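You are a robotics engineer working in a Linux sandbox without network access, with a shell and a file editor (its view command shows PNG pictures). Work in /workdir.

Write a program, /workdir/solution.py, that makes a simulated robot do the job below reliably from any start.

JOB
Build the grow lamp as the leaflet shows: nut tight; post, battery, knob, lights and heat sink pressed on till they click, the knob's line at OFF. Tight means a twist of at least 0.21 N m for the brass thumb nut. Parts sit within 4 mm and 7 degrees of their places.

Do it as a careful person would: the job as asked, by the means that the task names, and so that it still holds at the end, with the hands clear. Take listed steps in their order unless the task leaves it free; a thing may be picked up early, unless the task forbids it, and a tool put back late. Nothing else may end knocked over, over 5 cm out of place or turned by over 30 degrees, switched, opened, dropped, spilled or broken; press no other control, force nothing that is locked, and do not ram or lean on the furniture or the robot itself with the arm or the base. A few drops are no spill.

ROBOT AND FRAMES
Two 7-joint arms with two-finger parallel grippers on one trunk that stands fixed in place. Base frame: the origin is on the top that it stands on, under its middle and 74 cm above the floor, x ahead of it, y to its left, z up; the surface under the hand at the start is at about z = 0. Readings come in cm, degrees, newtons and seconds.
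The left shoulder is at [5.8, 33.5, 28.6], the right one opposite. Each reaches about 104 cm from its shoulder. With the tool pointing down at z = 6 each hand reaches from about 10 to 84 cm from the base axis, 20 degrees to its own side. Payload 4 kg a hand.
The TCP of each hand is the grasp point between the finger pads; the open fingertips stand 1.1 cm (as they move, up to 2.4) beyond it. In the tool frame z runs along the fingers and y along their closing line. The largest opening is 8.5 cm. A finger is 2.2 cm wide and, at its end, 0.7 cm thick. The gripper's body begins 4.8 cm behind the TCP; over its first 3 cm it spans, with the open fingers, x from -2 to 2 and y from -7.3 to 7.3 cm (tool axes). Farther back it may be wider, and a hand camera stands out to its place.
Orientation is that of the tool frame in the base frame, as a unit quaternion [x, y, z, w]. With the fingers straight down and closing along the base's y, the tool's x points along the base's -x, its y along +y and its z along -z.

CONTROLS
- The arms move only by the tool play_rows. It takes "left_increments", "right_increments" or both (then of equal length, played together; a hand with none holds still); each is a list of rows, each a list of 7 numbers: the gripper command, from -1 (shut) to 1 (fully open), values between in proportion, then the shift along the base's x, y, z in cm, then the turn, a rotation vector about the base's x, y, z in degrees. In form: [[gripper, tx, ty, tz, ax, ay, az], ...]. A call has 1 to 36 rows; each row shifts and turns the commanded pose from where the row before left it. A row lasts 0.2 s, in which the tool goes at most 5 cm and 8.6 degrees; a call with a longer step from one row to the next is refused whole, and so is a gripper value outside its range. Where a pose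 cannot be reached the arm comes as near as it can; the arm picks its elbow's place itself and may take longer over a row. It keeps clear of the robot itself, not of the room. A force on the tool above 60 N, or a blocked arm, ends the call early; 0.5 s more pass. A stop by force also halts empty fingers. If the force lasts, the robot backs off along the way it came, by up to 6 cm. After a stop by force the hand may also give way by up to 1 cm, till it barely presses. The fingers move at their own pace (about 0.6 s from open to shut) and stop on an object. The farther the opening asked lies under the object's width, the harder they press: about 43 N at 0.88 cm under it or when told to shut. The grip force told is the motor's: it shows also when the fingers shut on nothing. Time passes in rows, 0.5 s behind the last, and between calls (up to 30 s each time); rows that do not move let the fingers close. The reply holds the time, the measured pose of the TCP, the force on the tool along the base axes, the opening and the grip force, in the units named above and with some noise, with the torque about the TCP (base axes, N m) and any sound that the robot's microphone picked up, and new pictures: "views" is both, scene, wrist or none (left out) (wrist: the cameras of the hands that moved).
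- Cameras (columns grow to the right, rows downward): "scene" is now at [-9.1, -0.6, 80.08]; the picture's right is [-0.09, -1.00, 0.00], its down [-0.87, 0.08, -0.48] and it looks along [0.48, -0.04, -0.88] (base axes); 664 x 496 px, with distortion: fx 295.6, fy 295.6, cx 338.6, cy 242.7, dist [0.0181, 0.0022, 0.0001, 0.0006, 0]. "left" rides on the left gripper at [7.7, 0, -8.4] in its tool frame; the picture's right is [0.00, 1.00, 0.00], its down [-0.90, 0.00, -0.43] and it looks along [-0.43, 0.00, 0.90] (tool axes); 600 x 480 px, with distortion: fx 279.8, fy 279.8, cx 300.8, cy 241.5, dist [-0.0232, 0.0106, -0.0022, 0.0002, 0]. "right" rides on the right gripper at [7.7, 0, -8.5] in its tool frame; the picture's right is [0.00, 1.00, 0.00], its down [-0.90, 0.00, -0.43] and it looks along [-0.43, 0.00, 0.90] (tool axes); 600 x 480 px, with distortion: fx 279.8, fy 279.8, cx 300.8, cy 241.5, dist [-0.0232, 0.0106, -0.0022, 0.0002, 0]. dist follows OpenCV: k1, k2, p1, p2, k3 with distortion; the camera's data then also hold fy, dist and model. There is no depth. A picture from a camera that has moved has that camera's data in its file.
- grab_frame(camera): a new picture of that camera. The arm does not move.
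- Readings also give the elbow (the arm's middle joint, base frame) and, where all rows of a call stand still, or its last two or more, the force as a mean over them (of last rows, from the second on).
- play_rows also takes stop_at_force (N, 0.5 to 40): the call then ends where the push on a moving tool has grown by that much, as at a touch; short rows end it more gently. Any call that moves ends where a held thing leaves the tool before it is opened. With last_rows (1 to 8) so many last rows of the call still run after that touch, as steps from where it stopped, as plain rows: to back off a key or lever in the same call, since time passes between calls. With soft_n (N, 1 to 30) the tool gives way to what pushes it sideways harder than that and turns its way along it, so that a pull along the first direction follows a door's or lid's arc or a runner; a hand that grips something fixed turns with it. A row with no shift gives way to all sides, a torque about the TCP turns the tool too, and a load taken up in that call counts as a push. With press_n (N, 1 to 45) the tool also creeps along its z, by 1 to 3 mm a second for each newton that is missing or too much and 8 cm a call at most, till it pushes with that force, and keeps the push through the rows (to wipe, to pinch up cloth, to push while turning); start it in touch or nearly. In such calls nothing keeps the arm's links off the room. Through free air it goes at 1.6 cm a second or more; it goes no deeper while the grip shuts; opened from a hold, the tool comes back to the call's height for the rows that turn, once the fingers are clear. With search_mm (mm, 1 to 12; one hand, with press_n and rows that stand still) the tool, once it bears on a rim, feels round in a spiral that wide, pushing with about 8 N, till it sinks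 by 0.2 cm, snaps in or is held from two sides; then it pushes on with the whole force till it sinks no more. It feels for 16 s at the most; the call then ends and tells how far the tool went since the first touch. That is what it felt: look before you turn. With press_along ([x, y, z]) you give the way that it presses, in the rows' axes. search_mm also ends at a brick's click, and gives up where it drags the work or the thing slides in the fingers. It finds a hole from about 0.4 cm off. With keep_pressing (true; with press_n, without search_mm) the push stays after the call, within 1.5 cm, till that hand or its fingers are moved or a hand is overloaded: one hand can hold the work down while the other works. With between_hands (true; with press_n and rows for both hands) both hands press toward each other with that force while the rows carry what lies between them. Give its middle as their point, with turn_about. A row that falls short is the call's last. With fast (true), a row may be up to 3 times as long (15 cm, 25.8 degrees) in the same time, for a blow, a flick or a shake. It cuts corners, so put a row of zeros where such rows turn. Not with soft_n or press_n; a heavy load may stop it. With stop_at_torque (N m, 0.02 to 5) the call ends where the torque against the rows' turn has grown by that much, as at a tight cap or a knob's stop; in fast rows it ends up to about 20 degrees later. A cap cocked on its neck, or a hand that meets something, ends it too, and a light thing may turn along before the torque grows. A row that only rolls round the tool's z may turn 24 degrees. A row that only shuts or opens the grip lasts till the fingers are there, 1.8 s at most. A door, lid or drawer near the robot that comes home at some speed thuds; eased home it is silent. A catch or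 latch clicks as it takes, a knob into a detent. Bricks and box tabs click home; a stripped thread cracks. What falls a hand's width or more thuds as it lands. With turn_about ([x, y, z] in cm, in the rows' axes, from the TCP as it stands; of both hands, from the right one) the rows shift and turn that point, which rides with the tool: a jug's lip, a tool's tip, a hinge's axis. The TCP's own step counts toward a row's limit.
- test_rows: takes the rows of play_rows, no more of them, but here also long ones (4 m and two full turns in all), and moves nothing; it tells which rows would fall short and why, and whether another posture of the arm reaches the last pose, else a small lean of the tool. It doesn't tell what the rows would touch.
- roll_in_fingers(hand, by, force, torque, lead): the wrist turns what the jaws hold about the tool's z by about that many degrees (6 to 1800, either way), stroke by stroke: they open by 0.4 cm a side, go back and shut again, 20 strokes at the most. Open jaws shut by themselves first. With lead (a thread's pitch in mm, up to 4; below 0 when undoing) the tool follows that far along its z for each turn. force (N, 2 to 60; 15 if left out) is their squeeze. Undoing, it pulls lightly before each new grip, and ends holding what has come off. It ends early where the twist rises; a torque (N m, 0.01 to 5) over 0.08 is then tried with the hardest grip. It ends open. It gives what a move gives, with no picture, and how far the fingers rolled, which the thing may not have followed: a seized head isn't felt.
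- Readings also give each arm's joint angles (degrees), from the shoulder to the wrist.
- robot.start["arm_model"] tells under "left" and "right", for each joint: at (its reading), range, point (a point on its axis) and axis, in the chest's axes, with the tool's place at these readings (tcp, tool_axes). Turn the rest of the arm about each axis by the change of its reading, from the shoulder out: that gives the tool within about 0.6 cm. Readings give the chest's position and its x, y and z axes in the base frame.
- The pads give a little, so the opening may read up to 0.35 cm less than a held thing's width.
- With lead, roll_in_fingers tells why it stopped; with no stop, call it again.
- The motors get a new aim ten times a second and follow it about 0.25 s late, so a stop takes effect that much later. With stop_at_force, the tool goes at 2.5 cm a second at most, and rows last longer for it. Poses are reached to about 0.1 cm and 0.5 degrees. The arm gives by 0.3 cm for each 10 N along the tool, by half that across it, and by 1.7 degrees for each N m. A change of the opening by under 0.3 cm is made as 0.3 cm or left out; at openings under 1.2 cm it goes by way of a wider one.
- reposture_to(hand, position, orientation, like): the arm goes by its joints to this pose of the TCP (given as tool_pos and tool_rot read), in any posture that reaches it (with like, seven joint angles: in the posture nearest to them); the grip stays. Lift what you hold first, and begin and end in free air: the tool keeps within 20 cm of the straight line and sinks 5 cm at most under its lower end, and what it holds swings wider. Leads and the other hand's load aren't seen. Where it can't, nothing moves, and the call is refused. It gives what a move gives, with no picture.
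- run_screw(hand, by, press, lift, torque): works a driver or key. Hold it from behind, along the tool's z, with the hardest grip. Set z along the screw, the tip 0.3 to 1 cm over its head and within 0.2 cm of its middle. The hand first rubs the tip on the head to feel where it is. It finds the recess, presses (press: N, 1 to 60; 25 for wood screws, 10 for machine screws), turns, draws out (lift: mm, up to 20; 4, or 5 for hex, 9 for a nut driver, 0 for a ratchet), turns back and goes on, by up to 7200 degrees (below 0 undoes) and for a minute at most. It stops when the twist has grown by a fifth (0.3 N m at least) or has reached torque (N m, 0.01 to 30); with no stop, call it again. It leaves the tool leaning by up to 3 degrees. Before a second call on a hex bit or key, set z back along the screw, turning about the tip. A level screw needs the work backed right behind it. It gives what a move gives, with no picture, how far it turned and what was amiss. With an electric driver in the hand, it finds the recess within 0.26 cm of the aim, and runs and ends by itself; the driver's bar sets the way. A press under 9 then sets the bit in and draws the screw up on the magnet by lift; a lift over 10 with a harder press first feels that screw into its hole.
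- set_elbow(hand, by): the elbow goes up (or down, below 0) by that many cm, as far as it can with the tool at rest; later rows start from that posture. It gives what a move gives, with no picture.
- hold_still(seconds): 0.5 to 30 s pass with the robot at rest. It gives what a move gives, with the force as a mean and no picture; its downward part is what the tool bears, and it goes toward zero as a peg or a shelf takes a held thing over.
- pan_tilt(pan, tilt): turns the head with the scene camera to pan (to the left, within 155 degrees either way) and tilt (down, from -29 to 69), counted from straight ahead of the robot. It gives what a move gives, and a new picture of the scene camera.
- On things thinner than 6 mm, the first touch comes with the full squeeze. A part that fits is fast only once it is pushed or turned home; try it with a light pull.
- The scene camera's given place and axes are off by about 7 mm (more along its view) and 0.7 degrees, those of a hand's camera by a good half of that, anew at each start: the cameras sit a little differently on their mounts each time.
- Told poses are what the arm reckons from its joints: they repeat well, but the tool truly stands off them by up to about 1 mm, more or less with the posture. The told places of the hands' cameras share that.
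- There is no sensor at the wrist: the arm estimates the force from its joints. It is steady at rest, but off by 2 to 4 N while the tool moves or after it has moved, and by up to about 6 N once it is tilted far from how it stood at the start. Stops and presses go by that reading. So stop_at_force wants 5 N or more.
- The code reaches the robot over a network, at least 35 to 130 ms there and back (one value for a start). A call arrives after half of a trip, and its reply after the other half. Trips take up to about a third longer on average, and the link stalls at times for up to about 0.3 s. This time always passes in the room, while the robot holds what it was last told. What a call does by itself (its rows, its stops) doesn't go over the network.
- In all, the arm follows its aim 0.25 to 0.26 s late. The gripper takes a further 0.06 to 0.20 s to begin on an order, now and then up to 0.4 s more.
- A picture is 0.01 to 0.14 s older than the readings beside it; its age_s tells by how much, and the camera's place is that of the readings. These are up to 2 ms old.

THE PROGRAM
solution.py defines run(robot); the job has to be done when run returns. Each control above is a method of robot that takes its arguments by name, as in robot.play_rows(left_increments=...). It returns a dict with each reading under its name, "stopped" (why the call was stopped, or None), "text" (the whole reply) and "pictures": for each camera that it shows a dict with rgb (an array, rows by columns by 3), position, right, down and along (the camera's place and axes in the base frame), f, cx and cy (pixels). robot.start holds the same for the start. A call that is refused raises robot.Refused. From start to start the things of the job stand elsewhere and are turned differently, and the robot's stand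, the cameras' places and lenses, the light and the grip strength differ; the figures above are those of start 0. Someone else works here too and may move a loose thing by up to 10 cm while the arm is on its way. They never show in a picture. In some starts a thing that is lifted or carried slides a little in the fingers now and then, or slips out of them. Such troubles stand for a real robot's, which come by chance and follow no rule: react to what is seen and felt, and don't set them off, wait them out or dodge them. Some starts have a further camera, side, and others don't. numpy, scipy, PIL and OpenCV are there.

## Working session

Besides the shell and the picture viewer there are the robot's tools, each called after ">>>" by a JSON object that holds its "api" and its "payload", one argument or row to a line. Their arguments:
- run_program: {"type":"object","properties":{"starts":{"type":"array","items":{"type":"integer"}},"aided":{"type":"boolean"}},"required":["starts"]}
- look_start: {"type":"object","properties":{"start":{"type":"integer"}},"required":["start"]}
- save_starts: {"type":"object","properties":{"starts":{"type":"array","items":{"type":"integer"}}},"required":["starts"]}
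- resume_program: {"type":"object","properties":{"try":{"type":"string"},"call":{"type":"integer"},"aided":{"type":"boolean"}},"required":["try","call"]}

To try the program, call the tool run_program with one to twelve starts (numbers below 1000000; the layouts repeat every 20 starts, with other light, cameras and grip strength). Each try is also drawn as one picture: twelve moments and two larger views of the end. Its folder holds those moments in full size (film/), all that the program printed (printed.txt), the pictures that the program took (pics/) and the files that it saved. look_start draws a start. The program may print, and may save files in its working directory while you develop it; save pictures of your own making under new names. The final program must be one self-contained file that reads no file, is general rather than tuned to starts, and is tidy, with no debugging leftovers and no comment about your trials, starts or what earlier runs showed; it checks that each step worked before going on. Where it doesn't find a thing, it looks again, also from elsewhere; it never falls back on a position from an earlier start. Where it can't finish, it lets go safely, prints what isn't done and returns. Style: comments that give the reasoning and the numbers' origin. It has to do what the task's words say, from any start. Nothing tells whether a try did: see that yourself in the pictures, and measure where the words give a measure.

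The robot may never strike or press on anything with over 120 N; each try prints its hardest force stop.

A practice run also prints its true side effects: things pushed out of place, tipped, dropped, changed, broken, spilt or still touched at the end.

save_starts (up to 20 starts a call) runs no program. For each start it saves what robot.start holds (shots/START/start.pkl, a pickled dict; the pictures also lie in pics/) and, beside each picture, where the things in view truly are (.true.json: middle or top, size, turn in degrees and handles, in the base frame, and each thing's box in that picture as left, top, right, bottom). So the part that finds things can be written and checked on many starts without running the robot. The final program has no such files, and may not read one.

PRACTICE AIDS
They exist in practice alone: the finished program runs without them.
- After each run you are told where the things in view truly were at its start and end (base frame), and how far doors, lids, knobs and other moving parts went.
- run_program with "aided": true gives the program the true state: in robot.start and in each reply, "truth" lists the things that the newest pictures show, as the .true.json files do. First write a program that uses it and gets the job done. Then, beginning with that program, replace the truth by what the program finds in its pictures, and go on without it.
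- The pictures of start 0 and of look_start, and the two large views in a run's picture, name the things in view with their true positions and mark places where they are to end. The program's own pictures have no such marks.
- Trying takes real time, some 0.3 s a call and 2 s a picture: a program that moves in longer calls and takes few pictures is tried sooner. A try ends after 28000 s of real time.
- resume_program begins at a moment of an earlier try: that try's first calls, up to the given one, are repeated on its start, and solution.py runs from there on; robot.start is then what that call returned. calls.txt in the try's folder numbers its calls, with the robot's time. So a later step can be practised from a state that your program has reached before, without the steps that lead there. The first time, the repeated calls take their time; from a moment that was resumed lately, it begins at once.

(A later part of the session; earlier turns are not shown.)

```bash
cd /workdir; cat src/10_geometry.py src/20_shapes.py src/30_vision.py
```

```text
import itertools
import math
from dataclasses import dataclass, field
from functools import cached_property, lru_cache

import cv2
import numpy as np
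from scipy.ndimage import maximum_filter
from scipy.spatial.transform import Rotation

# ---------------------------------------------------------------- geometry
# Lengths are in cm and angles in degrees.  A pose is a 4 x 4 matrix.

X, Y, Z = np.eye(3)
DOWN = np.diag([-1.0, 1.0, -1.0])       # fingers down, camera towards the robot


def unit(v):
    return v / (np.linalg.norm(v, axis=-1, keepdims=True) + 1e-12)


def wrap(angle, period=360.0):
    return (angle + period / 2) % period - period / 2


def turn(vector):
    """Rotation matrix of a rotation vector."""
    return cv2.Rodrigues(np.radians(np.asarray(vector, float)))[0]


def turn_of(R):
    return Rotation.from_matrix(R).as_rotvec(degrees=True)


def frame(p=(0, 0, 0), R=np.eye(3)):
    T = np.eye(4)
    T[:3, :3], T[:3, 3] = R, p
    return T


def inverse(T):
    return frame(-T[:3, :3].T @ T[:3, 3], T[:3, :3].T)


def apply(T, points):
    return np.asarray(points, float) @ T[:3, :3].T + T[:3, 3]


def shifted(T, by):
    return frame(T[:3, 3] + by, T[:3, :3])


def nudged(T, step):
    """T after a small shift and turn (six numbers) about its own origin."""
    return frame(T[:3, 3] + step[:3], turn(step[3:]) @ T[:3, :3])


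def heading(v):
    return math.degrees(math.atan2(v[1], v[0]))


def angle_between(a, b):
    return math.degrees(math.acos(np.clip(unit(a) @ unit(b), -1, 1)))


def aim(yaw, lean=0.0):
    """Tool pointing down, turned by yaw and leant about its closing line
    (above 0 the wrist moves to the camera's side)."""
    return turn(yaw * Z) @ turn(-lean * Y) @ DOWN


class Shape:
    """A rigid thing: convex solids, the edges a camera sees, and coloured spots."""

    def __init__(self):
        self.solids, self.hull, self._edges, self._spots = [], [], [], []

    def line(self, a, b, side, other=None, smooth=False):
        """An edge between faces with the normals side and other.  A smooth one
        (a facet border of a round face) shows only where it is the outline."""
        a, b = np.asarray(a, float), np.asarray(b, float)
        length = np.linalg.norm(b - a)
        n = int(length / 0.3) + 1
        rest = np.r_[(b - a) / n, side, side if other is None else other, smooth]
        self._edges += [np.r_[a + (b - a) * (i + 0.5) / n, rest] for i in range(n)]

    @staticmethod
    def outline(at, size, z):
        """Corners of a rectangle (size is a pair) or a circle (size is its radius)."""
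        if np.ndim(size):
            xy = np.array([[1, 1], [-1, 1], [-1, -1], [1, -1]]) * np.asarray(size) / 2
        else:
            a = np.linspace(0, 2 * np.pi, 72 if size > 2 else 32, endpoint=False)
            xy = size * np.c_[np.cos(a), np.sin(a)]
        return np.c_[xy + at, np.full(len(xy), z)]

    def mark(self, at, size, z, up=1):
        """The rim of a hole or a label on a level face."""
        ring = self.outline(at, size, z)
        for a, b in zip(ring, np.roll(ring, -1, 0)):
            self.line(a, b, up * Z)
        return self

    def rounding(self, size, z, radius):
        """The outline of a box's rounded top edges."""
        for t in np.radians([0, 22.5, 45, 67.5, 90]):
            ring = self.outline((0, 0), np.subtract(size, 2 * radius * (1 - math.sin(t))),
                                z - radius * (1 - math.cos(t)))
            for a, b in zip(ring, np.roll(ring, -1, 0)):
                out = unit(np.cross(b - a, Z))
                self.line(a, b, *(math.sin(t + d) * out + math.cos(t + d) * Z
                                  for d in (-np.pi / 16, np.pi / 16)), smooth=True)
        return self

    def prism(self, at, size, z0, z1, top=None, edges='bst', paint=None, pose=np.eye(4)):
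        """A box or a cone; edges picks its bottom, side and top edges."""
        low = apply(pose, self.outline(at, size, z0))
        high = apply(pose, self.outline(at, size if top is None else top, z1))
        up, n = pose[:3, 2], len(low)
        sides = unit(np.cross(np.roll(low, -1, 0) - low, high - low))
        for i in range(n if edges else 0):
            j = (i + 1) % n
            if 'b' in edges:
                self.line(low[i], low[j], sides[i], -up)
            if 't' in edges:
                self.line(high[i], high[j], sides[i], up)
            if 's' in edges:
                self.line(low[i], high[i], sides[i], sides[i - 1], smooth=n > 4)
        some = slice(None, None, max(1, n // 16))
        normals = np.vstack([sides[some], up, -up])
        anchors = np.vstack([low[some], high[0], low[0]])
        self.solids.append((normals, (normals * anchors).sum(1)))
        self.hull.append((low[some], high[some]))
        if paint:
            for i in range(0, n, max(1, n // 8)):
                j = (i + 1) % n
                self.spot((low[i] + low[j] + high[i] + high[j]) / 4, paint, sides[i])
        return self

    def spot(self, p, colour, normal=Z):
        self._spots.append((np.asarray(p, float), np.asarray(normal, float), colour))
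        return self

    def spots_round(self, radius, z, colour, up=1):
        for p in self.outline((0, 0), radius, z)[::4 if radius <= 2 else 9]:
            self.spot(p, colour, up * Z)
        return self

    @cached_property
    def edges(self):
        e = np.array(self._edges)
        return e[:, 0:3], e[:, 3:6], e[:, 6:9], e[:, 9:12], e[:, 12] > 0

    @cached_property
    def spots(self):
        return tuple(np.array(column) for column in zip(*self._spots))

    @cached_property
    def corners(self):
        return np.vstack([np.vstack(pair) for pair in self.hull])

    @cached_property
    def skin(self):
        """Points along the solids' edges, a centimetre apart at most."""
        points = []
        for low, high in self.hull:
            for a, b in zip(np.vstack([low, high, low]),
                            np.vstack([np.roll(low, 1, 0), np.roll(high, 1, 0), high])):
                points.append(np.linspace(a, b, int(np.linalg.norm(b - a)) + 2))
        points = np.vstack(points)
        return points[np.unique(np.round(points / 0.35), axis=0, return_index=True)[1]]

    def gap(self, points):
        """How far each point is outside the shape (at least), below 0 inside."""
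        return np.min([(points @ n.T - d).max(1) for n, d in self.solids], axis=0)

    def hides(self, points, eye, margin=-0.02):
        """Which points the solids, grown by margin, hide from the eye."""
        hidden = np.zeros(len(points), bool)
        for n, d in self.solids:
            here, there = points @ n.T - d - margin, eye @ n.T - d - margin
            cross = here / (here - there + 1e-12)
            enter = np.where(here > 0, np.where(there > 0, 2, cross), 0).max(1)
            leave = np.where((here <= 0) & (there > 0), cross, 1).min(1)
            hidden |= enter < leave
        return hidden


def facing(edges, eye):
    """Which edge samples show from the eye (or from each of many eyes)."""
    P, _, A, B, smooth = edges
    a = eye @ A.T > (P * A).sum(1)
    b = eye @ B.T > (P * B).sum(1)
    return np.where(smooth, a ^ b, a | b)


# ---------------------------------------------------------------- the hand

def knuckle(width):
    """(y, z) of a finger's outer pivot: its 5.75 cm link swings about (1.32, -7.75)."""
    sine = (min(width, 8.5) / 2 - 0.55) / 5.75
    return 1.32 + 5.75 * sine, -7.75 + 5.75 * math.sqrt(1 - sine * sine)


def fingertip(width):
    """How far the fingertips stand beyond the TCP: 1.1 cm open, 2.4 cm shut."""
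    return knuckle(width)[1] + 4.45


def bar(shape, a, b, breadth, thickness):
    """Adds a link from a to b, both (y, z) in the tool frame."""
    a, b = np.r_[0, a], np.r_[0, b]
    w = unit(b - a)
    shape.prism((0, 0), (breadth, thickness), -0.4, np.linalg.norm(b - a) + 0.4, edges='',
                pose=frame(a, np.c_[X, np.cross(w, X), w]))


@lru_cache(maxsize=None)
def gripper(width):
    """The hand at an opening, measured in pictures that the other hand took of it."""
    shape, tip = Shape(), fingertip(width)
    y, z = knuckle(width)
    swing = math.asin((y - 1.32) / 5.75) - math.asin(3.7 / 5.75)
    crank = (3.06 + 3.17 * math.cos(swing + 0.12), -8.35 - 3.17 * math.sin(swing + 0.12))
    for s in (1, -1):
        shape.prism((0, s * (width / 2 + 0.37)), (2.2, 0.74), tip - 3.8, tip, edges='')
        shape.prism((0, s * (width / 2 + 0.95)), (1.5, 0.6), tip - 3.8, tip - 0.7, edges='')
        bar(shape, (s * 1.32, -7.75), (s * y, z), 3.9, 1.2)
        bar(shape, (s * y, z + 0.2), (s * (y + 1.8), z - 0.65), 2.7, 1.2)
        bar(shape, (s * (y + 1.8), z - 0.65), (s * crank[0], crank[1]), 2.7, 1.2)
    shape.prism((0, 0), (6.0, 8.4), -10.0, -6.5, top=(3.0, 4.0), edges='')
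    shape.prism((0, 0), 4.1, -26.0, -10.0, edges='')
    return shape


@lru_cache(maxsize=None)
def pads(width):
    """The finger pads' edges that a hand's own camera sees."""
    shape, tip = Shape(), fingertip(width)
    for s in (1, -1):
        shape.prism((0, s * (width / 2 + 0.37)), (2.2, 0.74), tip - 3.8, tip, edges='st')
    return shape


# ---------------------------------------------------------------- vision

@dataclass(eq=False)
class Body:
    """A shape at a pose: in the base frame, or in the tool's if it rides with the hand."""
    shape: Shape
    pose: np.ndarray
    in_hand: bool = False
    score: float = 0.0


def sample(image, pixels, mode=cv2.INTER_LINEAR):
    return cv2.remap(image, pixels.astype(np.float32), None, mode, borderMode=cv2.BORDER_REPLICATE)


class View:
    """One picture of a hand's camera, with the tool's pose and what may hide things."""

    def __init__(self, arm, reply):
        picture = reply['pictures'][arm.side]
        self.arm, self.lens = arm, picture
        self.rgb = picture['rgb'].astype(np.float32)
        u, _, vt = np.linalg.svd(np.c_[picture['right'], picture['down'], picture['along']])
        # The camera's axes are told with a digit more than the tool's.
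        self.tool = frame(picture['position'], u @ vt) @ inverse(arm.told_mount)
        self.width = reply[arm.side + '_width']
        self.blockers = []
        soft = cv2.GaussianBlur(self.rgb, (0, 0), 0.7)
        self.slopes = [cv2.Sobel(soft, -1, dx, 1 - dx, scale=1 / 8) for dx in (1, 0)]
        self.level = cv2.GaussianBlur(soft.mean(2), (0, 0), 2.5) + 25

    @property
    def camera(self):
        return self.tool @ self.arm.mount

    def place(self, body):
        return self.tool @ body.pose if body.in_hand else body.pose

    def pixels(self, Q):
        """Pixels of points in the camera's frame (OpenCV's lens model)."""
        k1, k2, p1, p2, _ = map(float, self.lens['dist'])
        z = np.maximum(Q[..., 2], 0.5)
        x, y = np.clip(Q[..., 0] / z, -3, 3), np.clip(Q[..., 1] / z, -3, 3)
        r = x * x + y * y
        s = 1 + k1 * r + k2 * r * r
        u = self.lens['f'] * (x * s + 2 * p1 * x * y + p2 * (r + 2 * x * x)) + self.lens['cx']
        v = self.lens['fy'] * (y * s + p1 * (r + 2 * y * y) + 2 * p2 * x * y) + self.lens['cy']
        return np.stack([u, v], -1)

    def within(self, uv, border=4):
        h, w = self.level.shape
        u, v = uv[..., 0], uv[..., 1]
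        return (u > border) & (v > border) & (u < w - 1 - border) & (v < h - 1 - border)

    def unblocked(self, points, body=None):
        """Which points (base frame) neither the hand nor another known thing hides."""
        eye = self.camera[:3, 3]
        clear = np.ones(len(points), bool)
        for other in [Body(gripper(self.width), np.eye(4), True)] + self.blockers:
            if body is not None and (other.shape is body.shape or body.shape is pads(self.width)):
                continue
            back = inverse(self.place(other))
            # Edges close to another outline are spoilt by the blur; what is held
            # touches the fingers and can spare no margin.
            margin = -0.03 if body is not None and body.in_hand or not other.in_hand else 0.15
            clear[clear] = ~other.shape.hides(apply(back, points[clear]), apply(back, eye), margin)
        return clear

    def shown(self, body):
        """Indices of the body's edge samples that are in sight."""
        T, P = self.place(body), body.shape.edges[0]
        eye = apply(inverse(T), self.camera[:3, 3])
        Q = apply(inverse(self.camera) @ T, P)
        index = np.flatnonzero(facing(body.shape.edges, eye) & self.within(self.pixels(Q)) & (Q[:, 2] > 2))
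        index = index[~body.shape.hides(P[index], eye)]
        return index[self.unblocked(apply(T, P[index]), body)]

    def trace(self, body, index, reach):
        """Looks across each edge sample for the picture's edge, within about reach
        pixels.  Gives the samples (camera frame), the pixel normals, the offsets
        found, their strengths (0 to 1) and the pixel length each one stands for."""
        T = inverse(self.camera) @ self.place(body)
        Q = apply(T, body.shape.edges[0][index])
        uv = self.pixels(Q)
        along = self.pixels(Q + body.shape.edges[1][index] @ T[:3, :3].T) - uv
        length = np.linalg.norm(along, axis=1)
        along = unit(along)
        across = along[:, ::-1] * [1, -1]
        steps = np.arange(-math.ceil(4 * reach) - 1, math.ceil(4 * reach) + 2) / 2
        sums = [0, 0]
        for slide in (-1.5, 0, 1.5):
            grid = (uv + slide * along)[:, None] + steps[:, None] * across[:, None]
            for k in (0, 1):
                sums[k] = sums[k] + sample(self.slopes[k], grid, cv2.INTER_CUBIC) / 3
        rise, drift = (np.linalg.norm(sums[0] * d[:, None, :1] + sums[1] * d[:, None, 1:], axis=2)
                       for d in (across, along))
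        contrast = np.maximum(rise - drift, 0) / sample(self.level, grid)
        strength = contrast ** 2 / (contrast ** 2 + EDGE_CONTRAST ** 2)
        peak = (rise[:, 1:-1] >= rise[:, :-2]) & (rise[:, 1:-1] > rise[:, 2:])
        merit = peak * (strength * np.sqrt(contrast) * np.exp(-(steps / reach) ** 2 / 2))[:, 1:-1]
        rows, k = np.arange(len(Q)), merit.argmax(1) + 1
        a, b, c = rise[rows, k - 1], rise[rows, k], rise[rows, k + 1]
        offset = steps[k] + 0.25 * np.clip((a - c) / (a - 2 * b + c - 1e-9), -1, 1)
        return Q, across, offset, strength[rows, k] * peak[rows, k - 1], length

    def pull(self, body, index, reach):
        """The edges' pull on the body, as weighted least-squares rows: the gradient
        of each offset by its point (camera frame), the points, and the offsets."""
        Q, across, offset, strength, length = self.trace(body, index, reach)
        g = np.c_[across, -(across * Q[:, :2]).sum(1) / Q[:, 2]] * self.lens['f'] / Q[:, 2:]
        # An edge is good to about half a pixel, and errs alike over some ten pixels.
        w = np.sqrt(strength * np.minimum(length / 10, 1) / (1 + (2 * offset / reach) ** 2)) / 0.5
        return g * w[:, None], Q, offset * w


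EDGE_CONTRAST = 0.02        # slope per pixel, as a share of the brightness: twice the grain
COARSE, FINE = (5, 4, 3, 2, 2, 1.5, 1.2, 1.2), (2.5, 2, 1.5, 1.2, 1.2)     # reaches, pixels


def pose_rows(view, body, g, Q):
    """Rows for a shift and turn of the body in its parent's axes."""
    M = view.arm.mount if body.in_hand else view.camera
    g = g @ M[:3, :3].T
    return np.c_[g, np.radians(np.cross(apply(M, Q) - body.pose[:3, 3], g))]


def fit(body, views, sigma, reaches=FINE):
    """The body moved onto its edges in the views.  sigma is how well its pose was
    known: three shifts and three turns in its parent's axes."""
    body, start = Body(body.shape, body.pose, body.in_hand), body.pose
    prior = 1 / np.maximum(sigma, 1e-4) ** 2
    for n, reach in enumerate(reaches):
        if n % 3 == 0:
            indices = [view.shown(body) for view in views]
        H = np.diag(prior)
        b = -prior * np.r_[body.pose[:3, 3] - start[:3, 3], turn_of(body.pose[:3, :3] @ start[:3, :3].T)]
        for view, index in zip(views, indices):
            if len(index):
                g, Q, r = view.pull(body, index, reach)
                J = pose_rows(view, body, g, Q)
                H, b = H + J.T @ J, b + J.T @ r
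        body.pose = nudged(body.pose, np.linalg.solve(H, b))
    body.score = agreement(body, views, indices)
    return body


def agreement(body, views, indices):
    """The share of the edges in sight that the pictures bear out."""
    found, sought = 0.0, 10.0
    for view, index in zip(views, indices):
        if len(index):
            _, _, offset, strength, length = view.trace(body, index, 1.2)
            found += (length * strength * np.exp(-(offset / 1.2) ** 2 / 2)).sum()
            sought += length.sum()
    return found / sought
```

```bash
cd /workdir; cat dev/base0.py dev/exp.py; cat runs/006_start0/printed.txt
```

```text
import numpy as np, math, pickle
from scipy.spatial.transform import Rotation as Rot
def rot(axis, deg):
    return Rot.from_euler(axis, deg, degrees=True).as_matrix()
DOWN = np.diag([-1.,1,-1])
def frame(p=(0,0,0), R=np.eye(3)):
    T=np.eye(4); T[:3,:3]=R; T[:3,3]=p; return T
def aim(yaw, tilt=0, roll=0):
    return rot('z',yaw)@rot('y',-tilt)@rot('x',roll)@DOWN
UP,FORE,HAND=42.1,31.45,30.95
class Arm:
    def __init__(s, dev, side):
        s.dev=dev; s.side=side; s.sg=1 if side=='right' else -1; s.g=1
        s.S=np.array([6,-33*s.sg,28.6])
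    @property
    def T(s):
        r=s.dev.r; return frame(r[s.side+'_tool_pos'], Rot.from_quat(r[s.side+'_tool_rot']).as_matrix())
    @property
    def q(s): return np.array(s.dev.r[s.side+'_joint angles'])
    def polar(s,T):
        d=T[:3,3]-HAND*T[:3,2]-s.S
        return math.degrees(math.atan2(d[1],d[0])), math.hypot(d[0],d[1]), d[2]
    def nominal(s,T):
        az,r,h=s.polar(T); D=math.hypot(r,h)
        c=np.clip((D*D-UP*UP-FORE*FORE)/(2*UP*FORE),-1,1); q4=math.degrees(math.acos(c))
        q2=90-math.degrees(math.atan2(h,r))-math.degrees(math.acos(np.clip((D*D+UP*UP-FORE*FORE)/(2*D*UP),-1,1)))
        F=rot('z',az)@rot('y',q2+q4)
        a,b,c=Rot.from_matrix(F.T@T[:3,:3]).as_euler('ZYZ',degrees=True)
        if abs(a)>90: a,b,c=a-math.copysign(180,a),-b,c+180
        w=lambda x:(x+180)%360-180
        return np.array([s.sg*az,q2,0,q4,-s.sg*a,b,w(180-s.sg*c)]),D
    def play(s, rows, **kw):
        rows=[[float(x) for x in r] for r in rows]
        for i in range(0,len(rows),36):
            k=dict(kw)
            if i+36<len(rows): k.pop('views',None)
            r=s.dev.r=s.dev.robot.play_rows(**{s.side+'_increments':rows[i:i+36]},**k)
            if r['stopped']: print('STOP',r['stopped']); break
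        if 'views' in kw: s.dev.log.append(r)
        return r
    def rows(s, path, step=4.5):
        out=[]; A=s.T
        for B in path:
            d=B[:3,3]-A[:3,3]; w=Rot.from_matrix(B[:3,:3]@A[:3,:3].T).as_rotvec(degrees=True)
            n=max(1,int(math.ceil(max(np.linalg.norm(d)/step,np.linalg.norm(w)/8.4))))
            out+=[[s.g,*(d/n),*(w/n)]]*n; A=B
        return out
    def line(s,T,step=4.5,**kw):
        r=s.play(s.rows([T],step),**kw); s.report(T); return r
    def report(s,T):
        E=s.T; print(s.side,'to',T[:3,3].round(1),'err',(E[:3,3]-T[:3,3]).round(2),Rot.from_matrix(E[:3,:3]@T[:3,:3].T).as_rotvec(degrees=True).round(1),s.q.round(),s.dev.r[s.side+'_contact_force'])
    def split(s,T):
        z=-T[:3,2]; ax=np.cross([0,0,1],z); n=np.linalg.norm(ax)
        lean=ax/n*math.atan2(n,z[2]) if n>1e-9 else np.zeros(3)
        U=Rot.from_rotvec(-lean).as_matrix()@T[:3,:3]@DOWN
        return math.degrees(math.atan2(U[1,0],U[0,0])),lean
    def swing(s,A,B,now=True):
        (a0,r0,h0),(a1,r1,h1)=s.polar(A),s.polar(B)
        (y0,l0),(y1,l1)=s.split(A),s.split(B)
        t0=180+s.sg*(y0-a0); t1=180+s.sg*(y1-a1)
        q=s.q; t0+=360*round((q[6]+q[4]*math.cos(math.radians(q[5]))-t0)/360); t1=(t1+180)%360-180
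        y1=y0+s.sg*(t1-t0)+(a1-a0)
        n=int(max(abs(y1-y0)/7.5,np.linalg.norm(B[:3,3]-A[:3,3])/4,np.degrees(np.linalg.norm(l1-l0))/6))+1
        out=[]
        for u in np.linspace(0,1,n+1)[1:]:
            m=lambda a,b:a+(b-a)*u
            R=Rot.from_rotvec(m(l0,l1)).as_matrix()@aim(m(y0,y1))
            az=math.radians(m(a0,a1))
            out.append(frame(s.S+[m(r0,r1)*math.cos(az),m(r0,r1)*math.sin(az),m(h0,h1)]+HAND*R[:,2],R))
        return out
    def go(s,T,z=None,**kw):
        A=s.T.copy(); B=T.copy(); path=[]
        if z is not None:
            if A[2,3]<z: A[2,3]=z; path.append(A)
            B[2,3]=max(B[2,3],z)
        path+=s.swing(A,B)
        if B[2,3]>T[2,3]: path.append(T)
        r=s.play(s.rows(path),**kw); s.report(T); return r
    def grip(s,w,**kw):
        s.g=float(np.clip(w/4.25-1,-1,1)); r=s.play([[s.g,0,0,0,0,0,0]],**kw)
        print('grip',w,r[s.side+'_width'],r[s.side+'_grasp_force']); return r
    def view(s,target,yaw,dist,tilt=0,ang=12,roll=0):
        R=aim(yaw,tilt,roll); a=math.radians(25.5-ang)
        c=np.array(target)-R@[-math.sin(a),0,math.cos(a)]*dist
        return frame(c-R@[7.7,0,-8.45],R)
    def look(s,target,yaw,dist,tilt=0,ang=12,z=None):
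        return s.go(s.view(target,yaw,dist,tilt,ang),z,views='wrist')
class Dev:
    def __init__(s,robot):
        s.robot=robot; s.r=robot.start; s.log=[]; s.L=Arm(s,'left'); s.R=Arm(s,'right')
    def save(s): pickle.dump(s.log,open('log.pkl','wb'))
def short(r,side):
    skip=('stops so far','left_','right_','chest','head pan','time_s','left joints','right joints')
    return ' | '.join(l for l in r['text'].split('\n') if not l.startswith(skip))+f" t={r['time_s']} pos={r[side+'_tool_pos']} F={r[side+'_contact_force']} M={r[side+'_moment']} w={r[side+'_width']} gf={r[side+'_grasp_force']}"
def tip(w):
    s=(w/2-.55)/5.75; return -3.3+5.75*math.sqrt(1-s*s)
FOOT=frame([28.17,-2.47,0],rot('z',-117.1))
def F(x,y,z): return (FOOT@[x,y,z,1])[:3]
def truth(r,n): return [(t['centre'],t['yaw'],t['tilt']) for t in r.get('truth',[]) if n in t['name']]
def settle(a,T,n=2):
    for k in range(n):
        r=a.play(a.rows([T])); print('   settle',(a.T[:3,3]-T[:3,3]).round(2),Rot.from_matrix(a.T[:3,:3]@T[:3,:3].T).as_rotvec(degrees=True).round(1))
def pick(a,p,yaw,w,tipz,lean=0,z=24,op=None):
    R=aim(yaw,lean); a.g=min(1,(op or w+1.6)/4.25-1)
    T=frame(np.array(p)+[0,0,tipz+1.1*abs(math.sin(math.radians(lean)))]-R[:,2]*tip(w),R)
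    H=T.copy(); H[2,3]+=3.5
    a.go(H,z=z,views='wrist'); a.line(T,step=1.5); settle(a,T,1); r=a.grip(0); print(short(r,a.side))
    off=a.T[:3,3]-p
    H=a.T.copy(); H[2,3]+=4; r=a.line(H,step=1,views='wrist')
    return R.T@off
def show(a,b,yaw=0,at=(38,5,30)):
    a.go(frame(at,aim(yaw)),z=26)
    sg=a.sg
    b.look(np.array(at)+[0,0,-2.5],-90*sg,14,tilt=100,z=26)
    b.go(frame([25,58*sg,32],aim(130*sg)))
def hover(a,p,yaw,off,up,lean=0,z=24):
    R=aim(yaw,lean); T=frame(np.array(p)+R@off,R); H=T.copy(); H[2,3]+=up+2
    a.go(H,z=z,views='wrist'); H[2,3]-=1.7; a.line(H,step=1); settle(a,H); print('SEAT z',T[2,3].round(2)); return T
def press(a,n,rows=5,**k):
    r=a.play([[a.g,0,0,0,0,0,0]]*rows,press_n=n,**k); print('press',n,k,short(r,a.side)); return r
def release(a,w,name):
    r=a.grip(w); print(short(r,a.side)); H=a.T.copy(); H[2,3]+=5; r=a.line(H,step=1.5,views='wrist'); print(name,truth(r,name),short(r,a.side))
def run(robot):
    d=Dev(robot); L,R=d.L,d.R
    print(list(robot.start))
    R.g=-.3
    H=R.T.copy(); H[2,3]=24; R.line(H)
    off=pick(R,np.array([37.5,-23.55,.4]),-90,2.7,.35)
    T=hover(R,F(-8.5,2.62,13.7),-117,off,4.1,z=24)
    press(R,6,18); r=press(R,15); 
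    for k in range(3):
        r=R.play([[R.g,0,0,0,0,0,0]]*2); print(short(r,'right'))
    r=R.grip(4); print(short(r,'right'))
    for k in range(4):
        r=R.play([[R.g,0,0,.3,0,0,0]]); print(short(r,'right'))
    release(R,4,'head')
    H=R.T.copy(); H[2,3]=22; R.line(H)
    R.go(frame([25,20,22],aim(-30)))
    off=pick(R,np.array([22,33,.4]),-30,2.2,.15,z=18)
    R.go(frame([25,18,18],aim(-30)))
    hover(R,F(-8.5,2.62,15.7),-27,off,2.1,z=23)
    press(R,5,10); release(R,3.2,'spacer')
    off=pick(R,np.array([22,27,.4]),-30,3,.3,z=22)
    R.go(frame([25,18,18],aim(-30)))
    R.go(frame([38,5,30],aim(0)),z=20)
    L.look([38,5,27.5],-90,14,tilt=110,z=30)
    L.go(frame([25,58,32],aim(130)))
    hover(R,F(-8.5,2.62,16.5),-27,off,1.3,z=23)
    r=press(R,6,10,views='wrist'); print(truth(r,'nut'))
    for k in range(3):
        r=R.dev.r=robot.roll_in_fingers(hand='right',by=720,force=15,torque=0.25,lead=1.25); print(short(r,'right'),[(k,v) for k,v in r.items() if not k.startswith(('left','right_','truth','text','chest'))])
        r=R.play([[1,0,0,0,0,0,0]],views='wrist'); print(truth(r,'nut'),truth(r,'foot'))
    d.save()
['stopped', 'text', 'time_s', 'left_tool_pos', 'left_tool_rot', 'left_contact_force', 'left_moment', 'left_width', 'left_grasp_force', 'left_joint angles', 'left_elbow', 'right_tool_pos', 'right_tool_rot', 'right_contact_force', 'right_moment', 'right_width', 'right_grasp_force', 'right_joint angles', 'right_elbow', "right joints allow a turn about the tool's z of", 'chest position', 'chest axes', 'head pan, tilt', 'stops so far', 'truth', 'pictures', 'arm_model']
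right to [34.4  3.8 24. ] err [0.01 0.05 0.02] [0.2 0.1 0. ] [ 12.  52. -86.  86.  52.  89.  57.] [-0.9, -0.4, -1.5]
right to [ 37.5 -23.6   6.6] err [-0.06  0.01  0.01] [-0.2  0.2 -0.2] [-28.  52. -70. 125.  64.  55.   8.] [-1.3, -0.2, 0.1]
right to [ 37.5 -23.6   3.1] err [ 0.06  0.02 -0.03] [-0.2  0.2 -0.2] [-25.  55. -64. 127.  71.  51.   3.] [-1.3, -0.5, -1.0]
   settle [ 0.    0.01 -0.02] [ 0.2 -0.4 -0.2]
grip 0 2.69 43.1
 t=135.2 pos=[37.51, -23.57, 3.14] F=[-1.5, -0.1, 0.9] M=[-0.26, 0.11, -0.11] w=2.69 gf=43.1
right to [ 37.5 -23.6   7.1] err [-0.01 -0.02  0.02] [0.1 0.1 0. ] [-29.  51. -71. 126.  64.  54.   9.] [-1.0, -0.6, -1.8]
right to [34.4  3.9 22.5] err [ 0.05  0.03 -0.01] [-0.1  0.2 -0.2] [ 16.  41. -65.  88.  37.  76. -22.] [-2.0, -0.6, -1.4]
right to [34.4  3.9 20.8] err [-0.03  0.02 -0.05] [-0.1  0.1 -0.1] [ 16.  42. -64.  90.  38.  73. -23.] [-2.4, -0.5, -1.8]
   settle [ 0.04 -0.07  0.05] [0.1 0.1 0. ]
   settle [-0.04  0.07 -0.02] [0. 0. 0.]
SEAT z 16.44
press 6 {}  t=146.3 pos=[34.29, 3.89, 17.7] F=[-4.2, -0.2, 1.7] M=[-0.07, -0.08, -0.13] w=2.69 gf=43.0
press 15 {}  t=147.8 pos=[34.27, 3.89, 16.46] F=[-4.8, -3.5, 8.3] M=[-0.02, -0.05, -0.04] w=2.69 gf=42.1
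 t=148.8 pos=[34.27, 3.89, 16.46] F=[-4.8, -3.4, 8.1] M=[-0.04, -0.07, -0.03] w=2.69 gf=43.4
 t=149.7 pos=[34.27, 3.89, 16.46] F=[-4.7, -3.4, 8.1] M=[-0.05, -0.07, -0.04] w=2.69 gf=42.4
 t=150.7 pos=[34.27, 3.89, 16.45] F=[-4.7, -3.4, 8.1] M=[-0.06, -0.08, -0.03] w=2.69 gf=43.0
grip 4 3.97 0.0
 t=152.5 pos=[34.28, 3.89, 16.47] F=[-1.3, -0.6, 0.2] M=[-0.16, -0.02, -0.11] w=3.97 gf=0.0
 t=153.2 pos=[34.38, 3.89, 16.35] F=[-1.7, -0.1, 0.1] M=[-0.18, -0.09, -0.09] w=3.97 gf=0.0
 t=153.9 pos=[34.39, 3.88, 16.67] F=[-2.5, -0.9, -0.5] M=[0.03, -0.27, -0.12] w=3.97 gf=0.0
 t=154.7 pos=[34.39, 3.87, 16.98] F=[-2.3, -0.5, -1.4] M=[-0.04, -0.23, -0.19] w=3.97 gf=0.2
 t=155.4 pos=[34.36, 3.97, 17.29] F=[-2.2, -0.8, -1.6] M=[0.04, -0.22, -0.11] w=3.97 gf=0.1
grip 4 3.97 0.1
 t=156.2 pos=[34.36, 3.97, 17.27] F=[-2.1, -0.8, -1.6] M=[0.04, -0.21, -0.11] w=3.97 gf=0.1
right to [34.4  4.  22.3] err [-0.06 -0.08  0.01] [0. 0. 0.] [ 16.  40. -63.  88.  36.  74. -21.] [-1.1, -0.4, -1.8]
head [([30.9, -2.7, 14.5], -117.0, 2)]  t=157.5 pos=[34.3, 3.89, 22.28] F=[-1.1, -0.4, -1.8] M=[0.16, 0.06, -0.09] w=3.97 gf=0.1
right to [34.3  3.9 22. ] err [0.01 0.03 0.  ] [-0.  -0.2 -0. ] [ 16.  40. -63.  89.  36.  74. -21.] [-0.8, -0.6, -1.0]
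right to [25. 20. 22.] err [-0.03  0.02 -0.05] [-0.1 -0.1 -0. ] [ 42.  57. -73.  66.  53.  90.  47.] [-1.6, -1.8, -2.4]
right to [22.  33.   6.5] err [0.11 0.03 0.05] [ 0.1 -0.   0.3] [ 61.  76. -65.  42.  62.  85.  52.] [-2.2, 0.8, -1.8]
right to [22. 33.  3.] err [ 0.01 -0.03 -0.04] [ 0.1 -0.  -0.2] [ 60.  78. -64.  44.  62.  81.  51.] [-1.3, -0.5, 1.6]
   settle [-0.02 -0.02 -0.04] [ 0.1 -0.  -0.2]
grip 0 2.21 43.0
 t=166.2 pos=[21.98, 32.97, 3.03] F=[-1.1, -0.5, 0.9] M=[-0.05, 0.02, -0.11] w=2.21 gf=43.0
right to [22. 33.  7.] err [-0.07  0.02  0.02] [0.  0.1 0. ] [ 61.  75. -66.  42.  62.  86.  52.] [-2.9, 0.6, -1.6]
right to [25. 18. 18.] err [ 0.03 -0.05  0.  ] [-0.4 -0.1  0.1] [ 38.  58. -74.  74.  55.  85.  43.] [-1.4, 1.9, -1.6]
right to [34.4  3.9 22.4] err [ 0.02 -0.02 -0.03] [ 0.3  0.2 -0.1] [ 12.  52. -84.  88.  52.  86.  57.] [-2.6, 1.0, 0.3]
right to [34.4  3.9 20.7] err [ 0.    0.07 -0.01] [ 0.3  0.2 -0.1] [ 12.  53. -82.  90.  53.  84.  56.] [-2.6, 0.5, -0.7]
   settle [-0.01  0.08 -0.01] [-0.3 -0.2 -0.1]
   settle [-0.02 -0.05 -0.01] [-0.3 -0.2  0.4]
SEAT z 18.33
press 5 {}  t=176.6 pos=[34.32, 3.84, 18.52] F=[-1.8, -0.2, -1.4] M=[0.06, -0.21, -0.09] w=2.21 gf=43.2
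grip 3.2 3.17 0.0
 t=177.7 pos=[34.32, 3.84, 18.52] F=[-1.9, -0.2, -1.3] M=[0.07, -0.21, -0.1] w=3.17 gf=0.0
right to [34.3  3.8 23.5] err [ 0.01 -0.07 -0.05] [0. 0. 0.] [ 12.  50. -83.  87.  50.  87.  58.] [-1.5, -0.2, -2.0]
spacer [([34.3, 3.8, 16.2], -86.0, 2)]  t=179.1 pos=[34.33, 3.77, 23.47] F=[-1.5, -0.2, -2.0] M=[0.02, -0.22, -0.27] w=3.17 gf=0.1
right to [22.  27.   6.6] err [ 0.03  0.01 -0.02] [ 0.   0.1 -0.3] [ 52.  71. -66.  62.  62.  79.  43.] [0.1, 1.0, 0.6]
right to [22.  27.   3.1] err [-0.03  0.04 -0.03] [0.  0.1 0.2] [ 52.  73. -64.  63.  63.  76.  42.] [-0.6, 0.2, 1.1]
   settle [-0.02  0.03  0.01] [0.  0.1 0.2]
grip 0 0.0 31.7
 t=185.0 pos=[22.04, 27.01, 3.11] F=[-1.1, -0.2, 0.2] M=[-0.09, -0.01, -0.1] w=0.0 gf=31.7
right to [22.  27.   7.1] err [-0.01 -0.06  0.02] [0. 0. 0.] [ 51.  70. -66.  62.  61.  80.  43.] [-3.1, 0.9, -1.0]
right to [25. 18. 18.] err [ 0.   -0.04  0.03] [ 0.2 -0.2  0.1] [ 38.  58. -74.  75.  55.  84.  43.] [-0.7, 0.3, -1.2]
right to [38.  5. 30.] err [-0.02  0.06  0.06] [ 0.1  0.  -0.1] [ 14.  52. -89.  72.  53. 100.  91.] [-0.9, -0.2, -0.8]
left to [38.  11.4 29.9] err [-0.02  0.06  0.07] [-0.  -0.2  0.2] [-29.  62. -21. 127. -72.  91.   1.] [0.6, 3.2, -2.6]
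left to [25. 58. 32.] err [-0.01  0.05  0.  ] [-0.1 -0.3  0.1] [-55.   1.  -2. 103.  -0.  76. 103.] [-1.2, 0.0, -1.0]
right to [34.4  3.9 22.5] err [-0.   -0.02 -0.02] [-0.1  0.1  0.2] [ 12.  51. -82.  88.  51.  86.  58.] [-1.3, -0.3, -1.7]
right to [34.4  3.9 20.8] err [ 0.04  0.04 -0.01] [ 0.3 -0.3  0.1] [ 12.  52. -81.  90.  52.  83.  56.] [-1.5, -2.1, -1.0]
   settle [-0.   -0.03  0.03] [-0.1  0.1  0.1]
   settle [-0.   -0.03  0.03] [-0.1  0.1  0.1]
SEAT z 19.21
press 6 {'views': 'wrist'}  t=214.2 pos=[34.41, 3.96, 20.17] F=[-2.9, -2.9, 7.3] M=[-0.1, -0.3, -0.1] w=0.0 gf=33.0
[([24.3, 18.5, 1.1], -88.0, 0)]
fingers rolled: 0.0 | strokes: 0 | stopped: the jaws are shut, and hold nothing t=216.3 pos=[34.36, 3.87, 20.2] F=[-2.7, -0.9, -0.7] M=[0.04, -0.31, -0.12] w=0.0 gf=32.2 [('stopped', 'the jaws are shut, and hold nothing'), ('time_s', 216.3), ('head pan, tilt', [-4.9, 61.2]), ('stops so far', '2, the hardest at 60 N'), ('fingers rolled', 0.0), ('strokes', 0), ('pictures', {})]
[([24.3, 18.5, 1.1], -88.0, 0)] [([28.1, -2.5, 2.3], -117.0, 0)]
fingers rolled: 0.0 | strokes: 0 | stopped: the grip shut on nothing t=220.4 pos=[34.36, 3.87, 20.2] F=[-2.6, -0.3, -1.3] M=[0.01, -0.38, -0.21] w=0.0 gf=35.1 [('stopped', 'the grip shut on nothing'), ('time_s', 220.4), ('head pan, tilt', [-4.9, 61.2]), ('stops so far', '2, the hardest at 60 N'), ('fingers rolled', 0.0), ('strokes', 0), ('pictures', {})]
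[([24.3, 18.5, 1.1], -88.0, 0)] [([28.1, -2.5, 2.3], -117.0, 0)]
fingers rolled: 0.0 | strokes: 0 | stopped: the jaws are shut, and hold nothing t=224.6 pos=[34.35, 3.87, 20.2] F=[-2.5, -0.1, -1.3] M=[-0.07, -0.28, -0.27] w=0.0 gf=33.7 [('stopped', 'the jaws are shut, and hold nothing'), ('time_s', 224.6), ('head pan, tilt', [-4.9, 61.2]), ('stops so far', '2, the hardest at 60 N'), ('fingers rolled', 0.0), ('strokes', 0), ('pictures', {})]
[([24.3, 18.5, 1.1], -88.0, 0)] [([28.1, -2.5, 2.3], -117.0, 0)]
```

```bash
cd /workdir; ls runs/* | head -60; ls view | head -80; cat dev/lib.py dev/m1.py dev/m2.py dev/m3.py dev/montage.py; cat runs/006_start0/calls.txt | tail -50
```

```text
runs/002_start0:
calls.txt
film
film.png
pics
printed.txt
solution.py

runs/003_start0:
calls.txt
film
film.png
log.pkl
pics
printed.txt
solution.py

runs/004_start0:
calls.txt
film
film.png
log.pkl
pics
printed.txt
solution.py

runs/005_start0:
calls.txt
film
film.png
log.pkl
pics
printed.txt
solution.py

runs/006_start0:
calls.txt
film
film.png
log.pkl
pics
printed.txt
solution.py
a.png
b.png
scenes0.png
scenes10.png
import sys, glob, pickle, os
sys.path.insert(0,'/workdir/dev')
from montage import montage
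for _f in sorted(glob.glob('/workdir/src/*.py')): exec(compile(open(_f).read(),_f,'exec'))
np.set_printoptions(precision=2,suppress=True,linewidth=160)
class FakeArm:
    def __init__(s,side,x=np.zeros(6)):
        s.side=side
        a=np.radians(25.45)
        s.told_mount=frame([7.638,-0.027,-8.542],turn([-.03,0,.06])@np.c_[[0,1,0],[-np.cos(a),0,-np.sin(a)],[-np.sin(a),0,np.cos(a)]])
        s.mount=s.told_mount@frame(x[:3],turn(x[3:]))
def overlay(view,bodies,scale=3,box=None,gam=1.,pad=15):
    pts=[]
    for b in bodies:
        i=view.shown(b)
        if not len(i): continue
        T=inverse(view.camera)@view.place(b); Q=apply(T,b.shape.edges[0][i]); pts.append(view.pixels(Q))
    pts=np.vstack(pts) if pts else np.array([[0,0],[599,479.]])
    if box is None: box=np.r_[np.maximum(pts.min(0)-pad,0),np.minimum(pts.max(0)+pad,[600,480])].astype(int)
    im=(255*(view.rgb[box[1]:box[3],box[0]:box[2],::-1]/255)**gam).astype(np.uint8)
    if scale>20: scale=scale/max(im.shape[:2])
    im=cv2.resize(im,None,fx=scale,fy=scale,interpolation=cv2.INTER_CUBIC)
    for p in (pts-box[:2]+.5)*scale-.5: cv2.circle(im,tuple((p*8).round().astype(int)),8,(255,0,255),-1,cv2.LINE_AA,3)
    return im[::-1,::-1].copy()
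def dimfit(build,p0,poses,viewsets,sig,reaches=(3,2,2,1.5,1.2,1.2,1,1),free=None,in_hand=False,psig=.1):
    """fit dimensions (dict) and poses (one per view set)"""
    p=dict(p0); names=free or list(p); poses=list(poses); start=list(poses)
    for reach in reaches:
        sh=build(**p); dP=[]
        for n in names:
            s2=build(**{**p,n:p[n]+1e-6}); dP.append((s2.edges[0]-sh.edges[0])/1e-6 if len(s2.edges[0])==len(sh.edges[0]) else (sh.edges[0]-build(**{**p,n:p[n]-1e-6}).edges[0])/1e-6)
        m=len(names); N=m+6*len(poses); pr=np.r_[np.full(m,1/psig**2),np.tile(1/np.maximum(sig,1e-4)**2,len(poses))]
        H=np.diag(pr); b=-pr*np.r_[[p[n]-p0[n] for n in names],np.concatenate([np.r_[a[:3,3]-s[:3,3],turn_of(a[:3,:3]@s[:3,:3].T)] for a,s in zip(poses,start)])]
        for k,views in enumerate(viewsets):
            body=Body(sh,poses[k],in_hand)
            for v in views:
                i=v.shown(body)
                if not len(i): continue
                g,Q,r=v.pull(body,i,reach); R=(inverse(v.camera)@v.place(body))[:3,:3]
                J=np.zeros((len(r),N)); J[:,m+6*k:m+6*k+6]=pose_rows(v,body,g,Q)
                for j,d in enumerate(dP): J[:,j]=(g*(d[i]@R.T)).sum(1)
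                H+=J.T@J; b+=J.T@r
        x=np.linalg.solve(H,b)
        for j,n in enumerate(names): p[n]+=x[j]
        poses=[nudged(T,x[m+6*k:m+6*k+6]) for k,T in enumerate(poses)]
    sd=np.sqrt(np.diag(np.linalg.inv(H)))
    print(' '.join(f'{n}={p[n]:.3f}({sd[j]*1000:.0f})' for j,n in enumerate(names)))
    sh=build(**p); bodies=[Body(sh,T,in_hand) for T in poses]
    for b,vs in zip(bodies,viewsets): print('  pose',b.pose[:3,3],turn_of(b.pose[:3,:3]),'score %.2f'%agreement(b,vs,[v.shown(b) for v in vs]))
    return p,bodies
from lib import *
A0=[r for h,r in pickle.load(open('runs/003_start0/log.pkl','rb')) if h=='right']; B0=pickle.load(open('runs/004_start0/log.pkl','rb'))
arm=FakeArm('right',np.r_[0.305,-0.06,0.70,0.02,-0.24,-0.14])
A=[View(arm,r) for r in A0]; B=[View(arm,r) for r in B0]
from m1 import *
def foot(h,f,sx,sy,so,sm,sh,rx,ry,ro,ri,rh,bx,by,bl,bw,bt,bh,px,py,pr,ph):
    s=Shape().prism((0,0),(22.7,13.7),0,h-.05,edges='').rounding((23,14),h,f)
    s.prism((sx,sy),(so,so),h,sh).mark((sx,sy),(sm,sm),sh)
    s.prism((rx,ry),ro,h,rh,edges='bt').mark((rx,ry),ri,rh)
    s.prism((bx,by),(bl+2*bt,bw+2*bt),h,bh).mark((bx,by),(bl,bw),bh)
    s.prism((px,py),pr,h,ph,edges='st')
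    return s
p,b=dimfit(foot,dict(h=1.2,f=.25,sx=-8.5,sy=2.6,so=3.1,sm=2.25,sh=4.6,rx=1.5,ry=2.2,ro=3.7,ri=3.45,rh=1.55,bx=-7.5,by=-4.2,bl=5.1,bw=2.9,bt=.25,bh=2.0,px=8.5,py=-4.2,pr=.3,ph=2.2),[frame([28.17,-2.47,0],turn(-117.14*Z))]*8,[[v] for v in A[:8]],[.05,.05,0.03,0.1,0.1,.2],reaches=(2,1.5,1.2,1,1,1))
ims=[overlay(A[i],[b[i]],600,gam=.7) for i in (3,4)]
def head(cs,ch,hs,nw,nh,x0,x1,y0,y1,h,r,a,b,c,l0,l1,ll,lw,lh,ly,lyw,lx):
    s=Shape().prism((0,0),(cs,cs),0,ch).mark((0,0),(hs,hs),ch)
    s.prism((2.55,0),(2.4,nw),0,nh,edges='t')
    s.prism(((x0+x1)/2,(y0+y1)/2),(x1-x0,y1-y0),0,h)
    for x in (a,b,c): s.mark((x,0),r,h)
    for x in (l0,l1): s.prism((x,0),(lw,ll),h,lh,edges='t')
    for x in (a,b): s.mark((x,ly),(lx,lyw),h)
    return s
p,b=dimfit(head,dict(cs=2.7,ch=2.0,hs=1.25,nw=1.8,nh=1.6,x0=3.85,x1=16.1,y0=-2.35,y1=2.35,h=1.6,r=.93,a=6.25,b=10,c=13.75,l0=4.35,l1=15.6,ll=3.7,lw=.25,lh=2.0,ly=-1.8,lyw=1,lx=3.1),[frame([37.42,-23.5,.4],turn(-90*Z))]*5,[[A[i]] for i in (8,9,10,12,15)],[.07,.07,0.03,0.1,0.1,.3])
ims+=[overlay(A[i],[b[k]],600,gam=1.5) for k,i in ((0,8),(1,9),(4,15))]
def sink(L,W,H,t):
    s=Shape().prism((0,0),(L,W),0,H,edges='bs')
    for y in np.linspace(-W/2+t/2,W/2-t/2,8)[[0,-1]]: s.mark((0,y),(L,t),H)
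    return s
p,b=dimfit(sink,dict(L=12.3,W=4.7,H=2.4,t=.15),[frame([27.45,-28.8,.4],turn(-82*Z))]*4,[[A[i]] for i in (10,11,12,15)],[.07,.07,0.03,0.1,0.1,.3])
ims+=[overlay(A[i],[b[k]],600,gam=.5) for k,i in ((3,15),)]
cv2.imwrite('view/a.png',montage(ims,3))
from m1 import *
S=[.1,.1,0.0,0,0,0]; ims=[]
def go(name,build,p0,pose,vs,sig=S,gam=1,show=(0,-1),**k):
    print(name); p,b=dimfit(build,p0,[pose],[vs],sig,**k)
    for i in show: ims.append(overlay(vs[i],b,300,gam=gam,pad=8))
go('saucer',lambda rb,rt,ri,h:Shape().prism((0,0),rb,0,h,rt).mark((0,0),ri,h),dict(rb=3.3,rt=3.9,ri=3.55,h=2),frame([36.6,35.3,.4]),[B[i] for i in (5,6,7,9)],show=(0,))
go('nut',lambda r,ri,h:Shape().prism((0,0),r,0,h).mark((0,0),ri,h),dict(r=1.5,ri=.4,h=1.4),frame([21.7,30.45,.4]),[B[i] for i in (0,1,2,3)],show=(2,))
go('spacer',lambda r,ri,h,pr,ph:Shape().prism((0,0),r,0,h).mark((0,0),ri,h).prism((0,0),pr,0,ph,edges='t'),dict(r=1.1,ri=.6,h=.8,pr=.35,ph=1.0),frame([21.6,36.5,.4]),[B[i] for i in (0,1,2,3,5)],show=(3,4),gam=.6)
go('knob',lambda r,rt,h,h1,a,b,w:Shape().prism((0,0),r,0,h1).prism((0,0),r,h1,h,rt,edges='t').mark((0,(a+b)/2),(w,b-a),h),dict(r=1.38,rt=1.25,h=1.8,h1=1.65,a=.2,b=1.25,w=.2),frame([27.8,36.1,.4],turn(-88*Z)),[B[i] for i in (2,3,4,5)],[.1,.1,0,0,0,2],show=(2,3))
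go('batt',lambda L,W,h:Shape().prism((0,0),(L,W),0,h),dict(L=5,W=2.8,h=2.8),frame([22,23.55,.4],turn(-88*Z)),[B[i] for i in (0,1,2)],[.1,.1,0,0,0,2],show=(1,))
go('light',lambda r,h,h0,rs:Shape().prism((0,0),r,h0,h).prism((0,0),rs,0,h0,edges='bs'),dict(r=1.3,h=2.2,h0=1.2,rs=.9),frame([18.6,-36.9,.4]),[A[i] for i in (5,7,12,15)],show=(3,))
go('ring',lambda r,h,ri:Shape().prism((0,0),r,0,h).mark((0,0),ri,h),dict(r=1.7,h=1.2,ri=1),frame([21.5,-37.5,.4]),[A[i] for i in (5,7,10,12,15)],show=(3,))
def post(w,c,c0,c1,t,t1,r,h,hw,hh):
    return Shape().prism((0,0),(w,w),0,c0,edges='s').prism((0,0),(c,c),c0,c1).prism((0,0),(t,t),c1,t1).prism((0,0),r,t1,h,edges='st').prism((0,0),(hw,hw),0,hh)
go('post',post,dict(w=1.8,c=2.7,c0=12,c1=12.5,t=1.2,t1=14.4,r=.39,h=16.6,hw=3.3,hh=3.0),frame([31.9,25.3,.4],turn(-88*Z)),[B[i] for i in (6,7,9,10,11)],[.1,.1,0,.3,.3,2],show=(2,3,4))
cv2.imwrite('view/a.png',montage(ims,6))
# pads
def pad(xw,t,dz,dy,L):
    s=Shape()
    return s
for i in (13,14,15,16):
    v=B[i]; b=fit(Body(pads(v.width),np.eye(4),True),[v],[.1,.1,.1,.5,.5,.5]); print(v.width,b.pose[:3,3],turn_of(b.pose[:3,:3]),b.score)
cv2.imwrite('view/b.png',montage([overlay(B[i],[Body(pads(B[i].width),np.eye(4),True)],3,box=np.array([100,260,400,440]),gam=.6) for i in (13,16)],2))
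import cv2, numpy as np, sys
def montage(ims, cols):
    h=max(i.shape[0] for i in ims); w=max(i.shape[1] for i in ims)
    rows=(len(ims)+cols-1)//cols
    M=np.zeros((rows*h,cols*w,3),np.uint8)
    for k,i in enumerate(ims):
        M[k//cols*h:k//cols*h+i.shape[0],k%cols*w:k%cols*w+i.shape[1]]=i
    return M
76 142.2 s play_rows
77 146.3 s play_rows
78 147.8 s play_rows
79 148.8 s play_rows
80 149.7 s play_rows
81 150.7 s play_rows
82 152.5 s play_rows
83 153.2 s play_rows
84 153.9 s play_rows
85 154.7 s play_rows
86 155.4 s play_rows
87 156.2 s play_rows
88 157.5 s play_rows
89 158.3 s play_rows
90 161.2 s play_rows
91 163.2 s play_rows
92 164.3 s play_rows
93 165.1 s play_rows
94 166.2 s play_rows
95 167.6 s play_rows
96 169.4 s play_rows
97 171.6 s play_rows
98 172.5 s play_rows
99 173.2 s play_rows
100 174.0 s play_rows
101 176.6 s play_rows
102 177.7 s play_rows
103 179.1 s play_rows
104 181.8 s play_rows
105 183.0 s play_rows
106 183.8 s play_rows
107 185.0 s play_rows
108 186.3 s play_rows
109 187.7 s play_rows
110 189.7 s play_rows
111 197.4 s play_rows
112 198.5 s play_rows
113 206.4 s play_rows
114 207.6 s play_rows
115 209.2 s play_rows
116 210.2 s play_rows
117 210.9 s play_rows
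118 211.7 s play_rows
119 214.2 s play_rows
120 216.3 s roll_in_fingers
121 217.6 s play_rows
122 220.4 s roll_in_fingers
123 221.9 s play_rows
124 224.6 s roll_in_fingers
125 225.9 s play_rows
```

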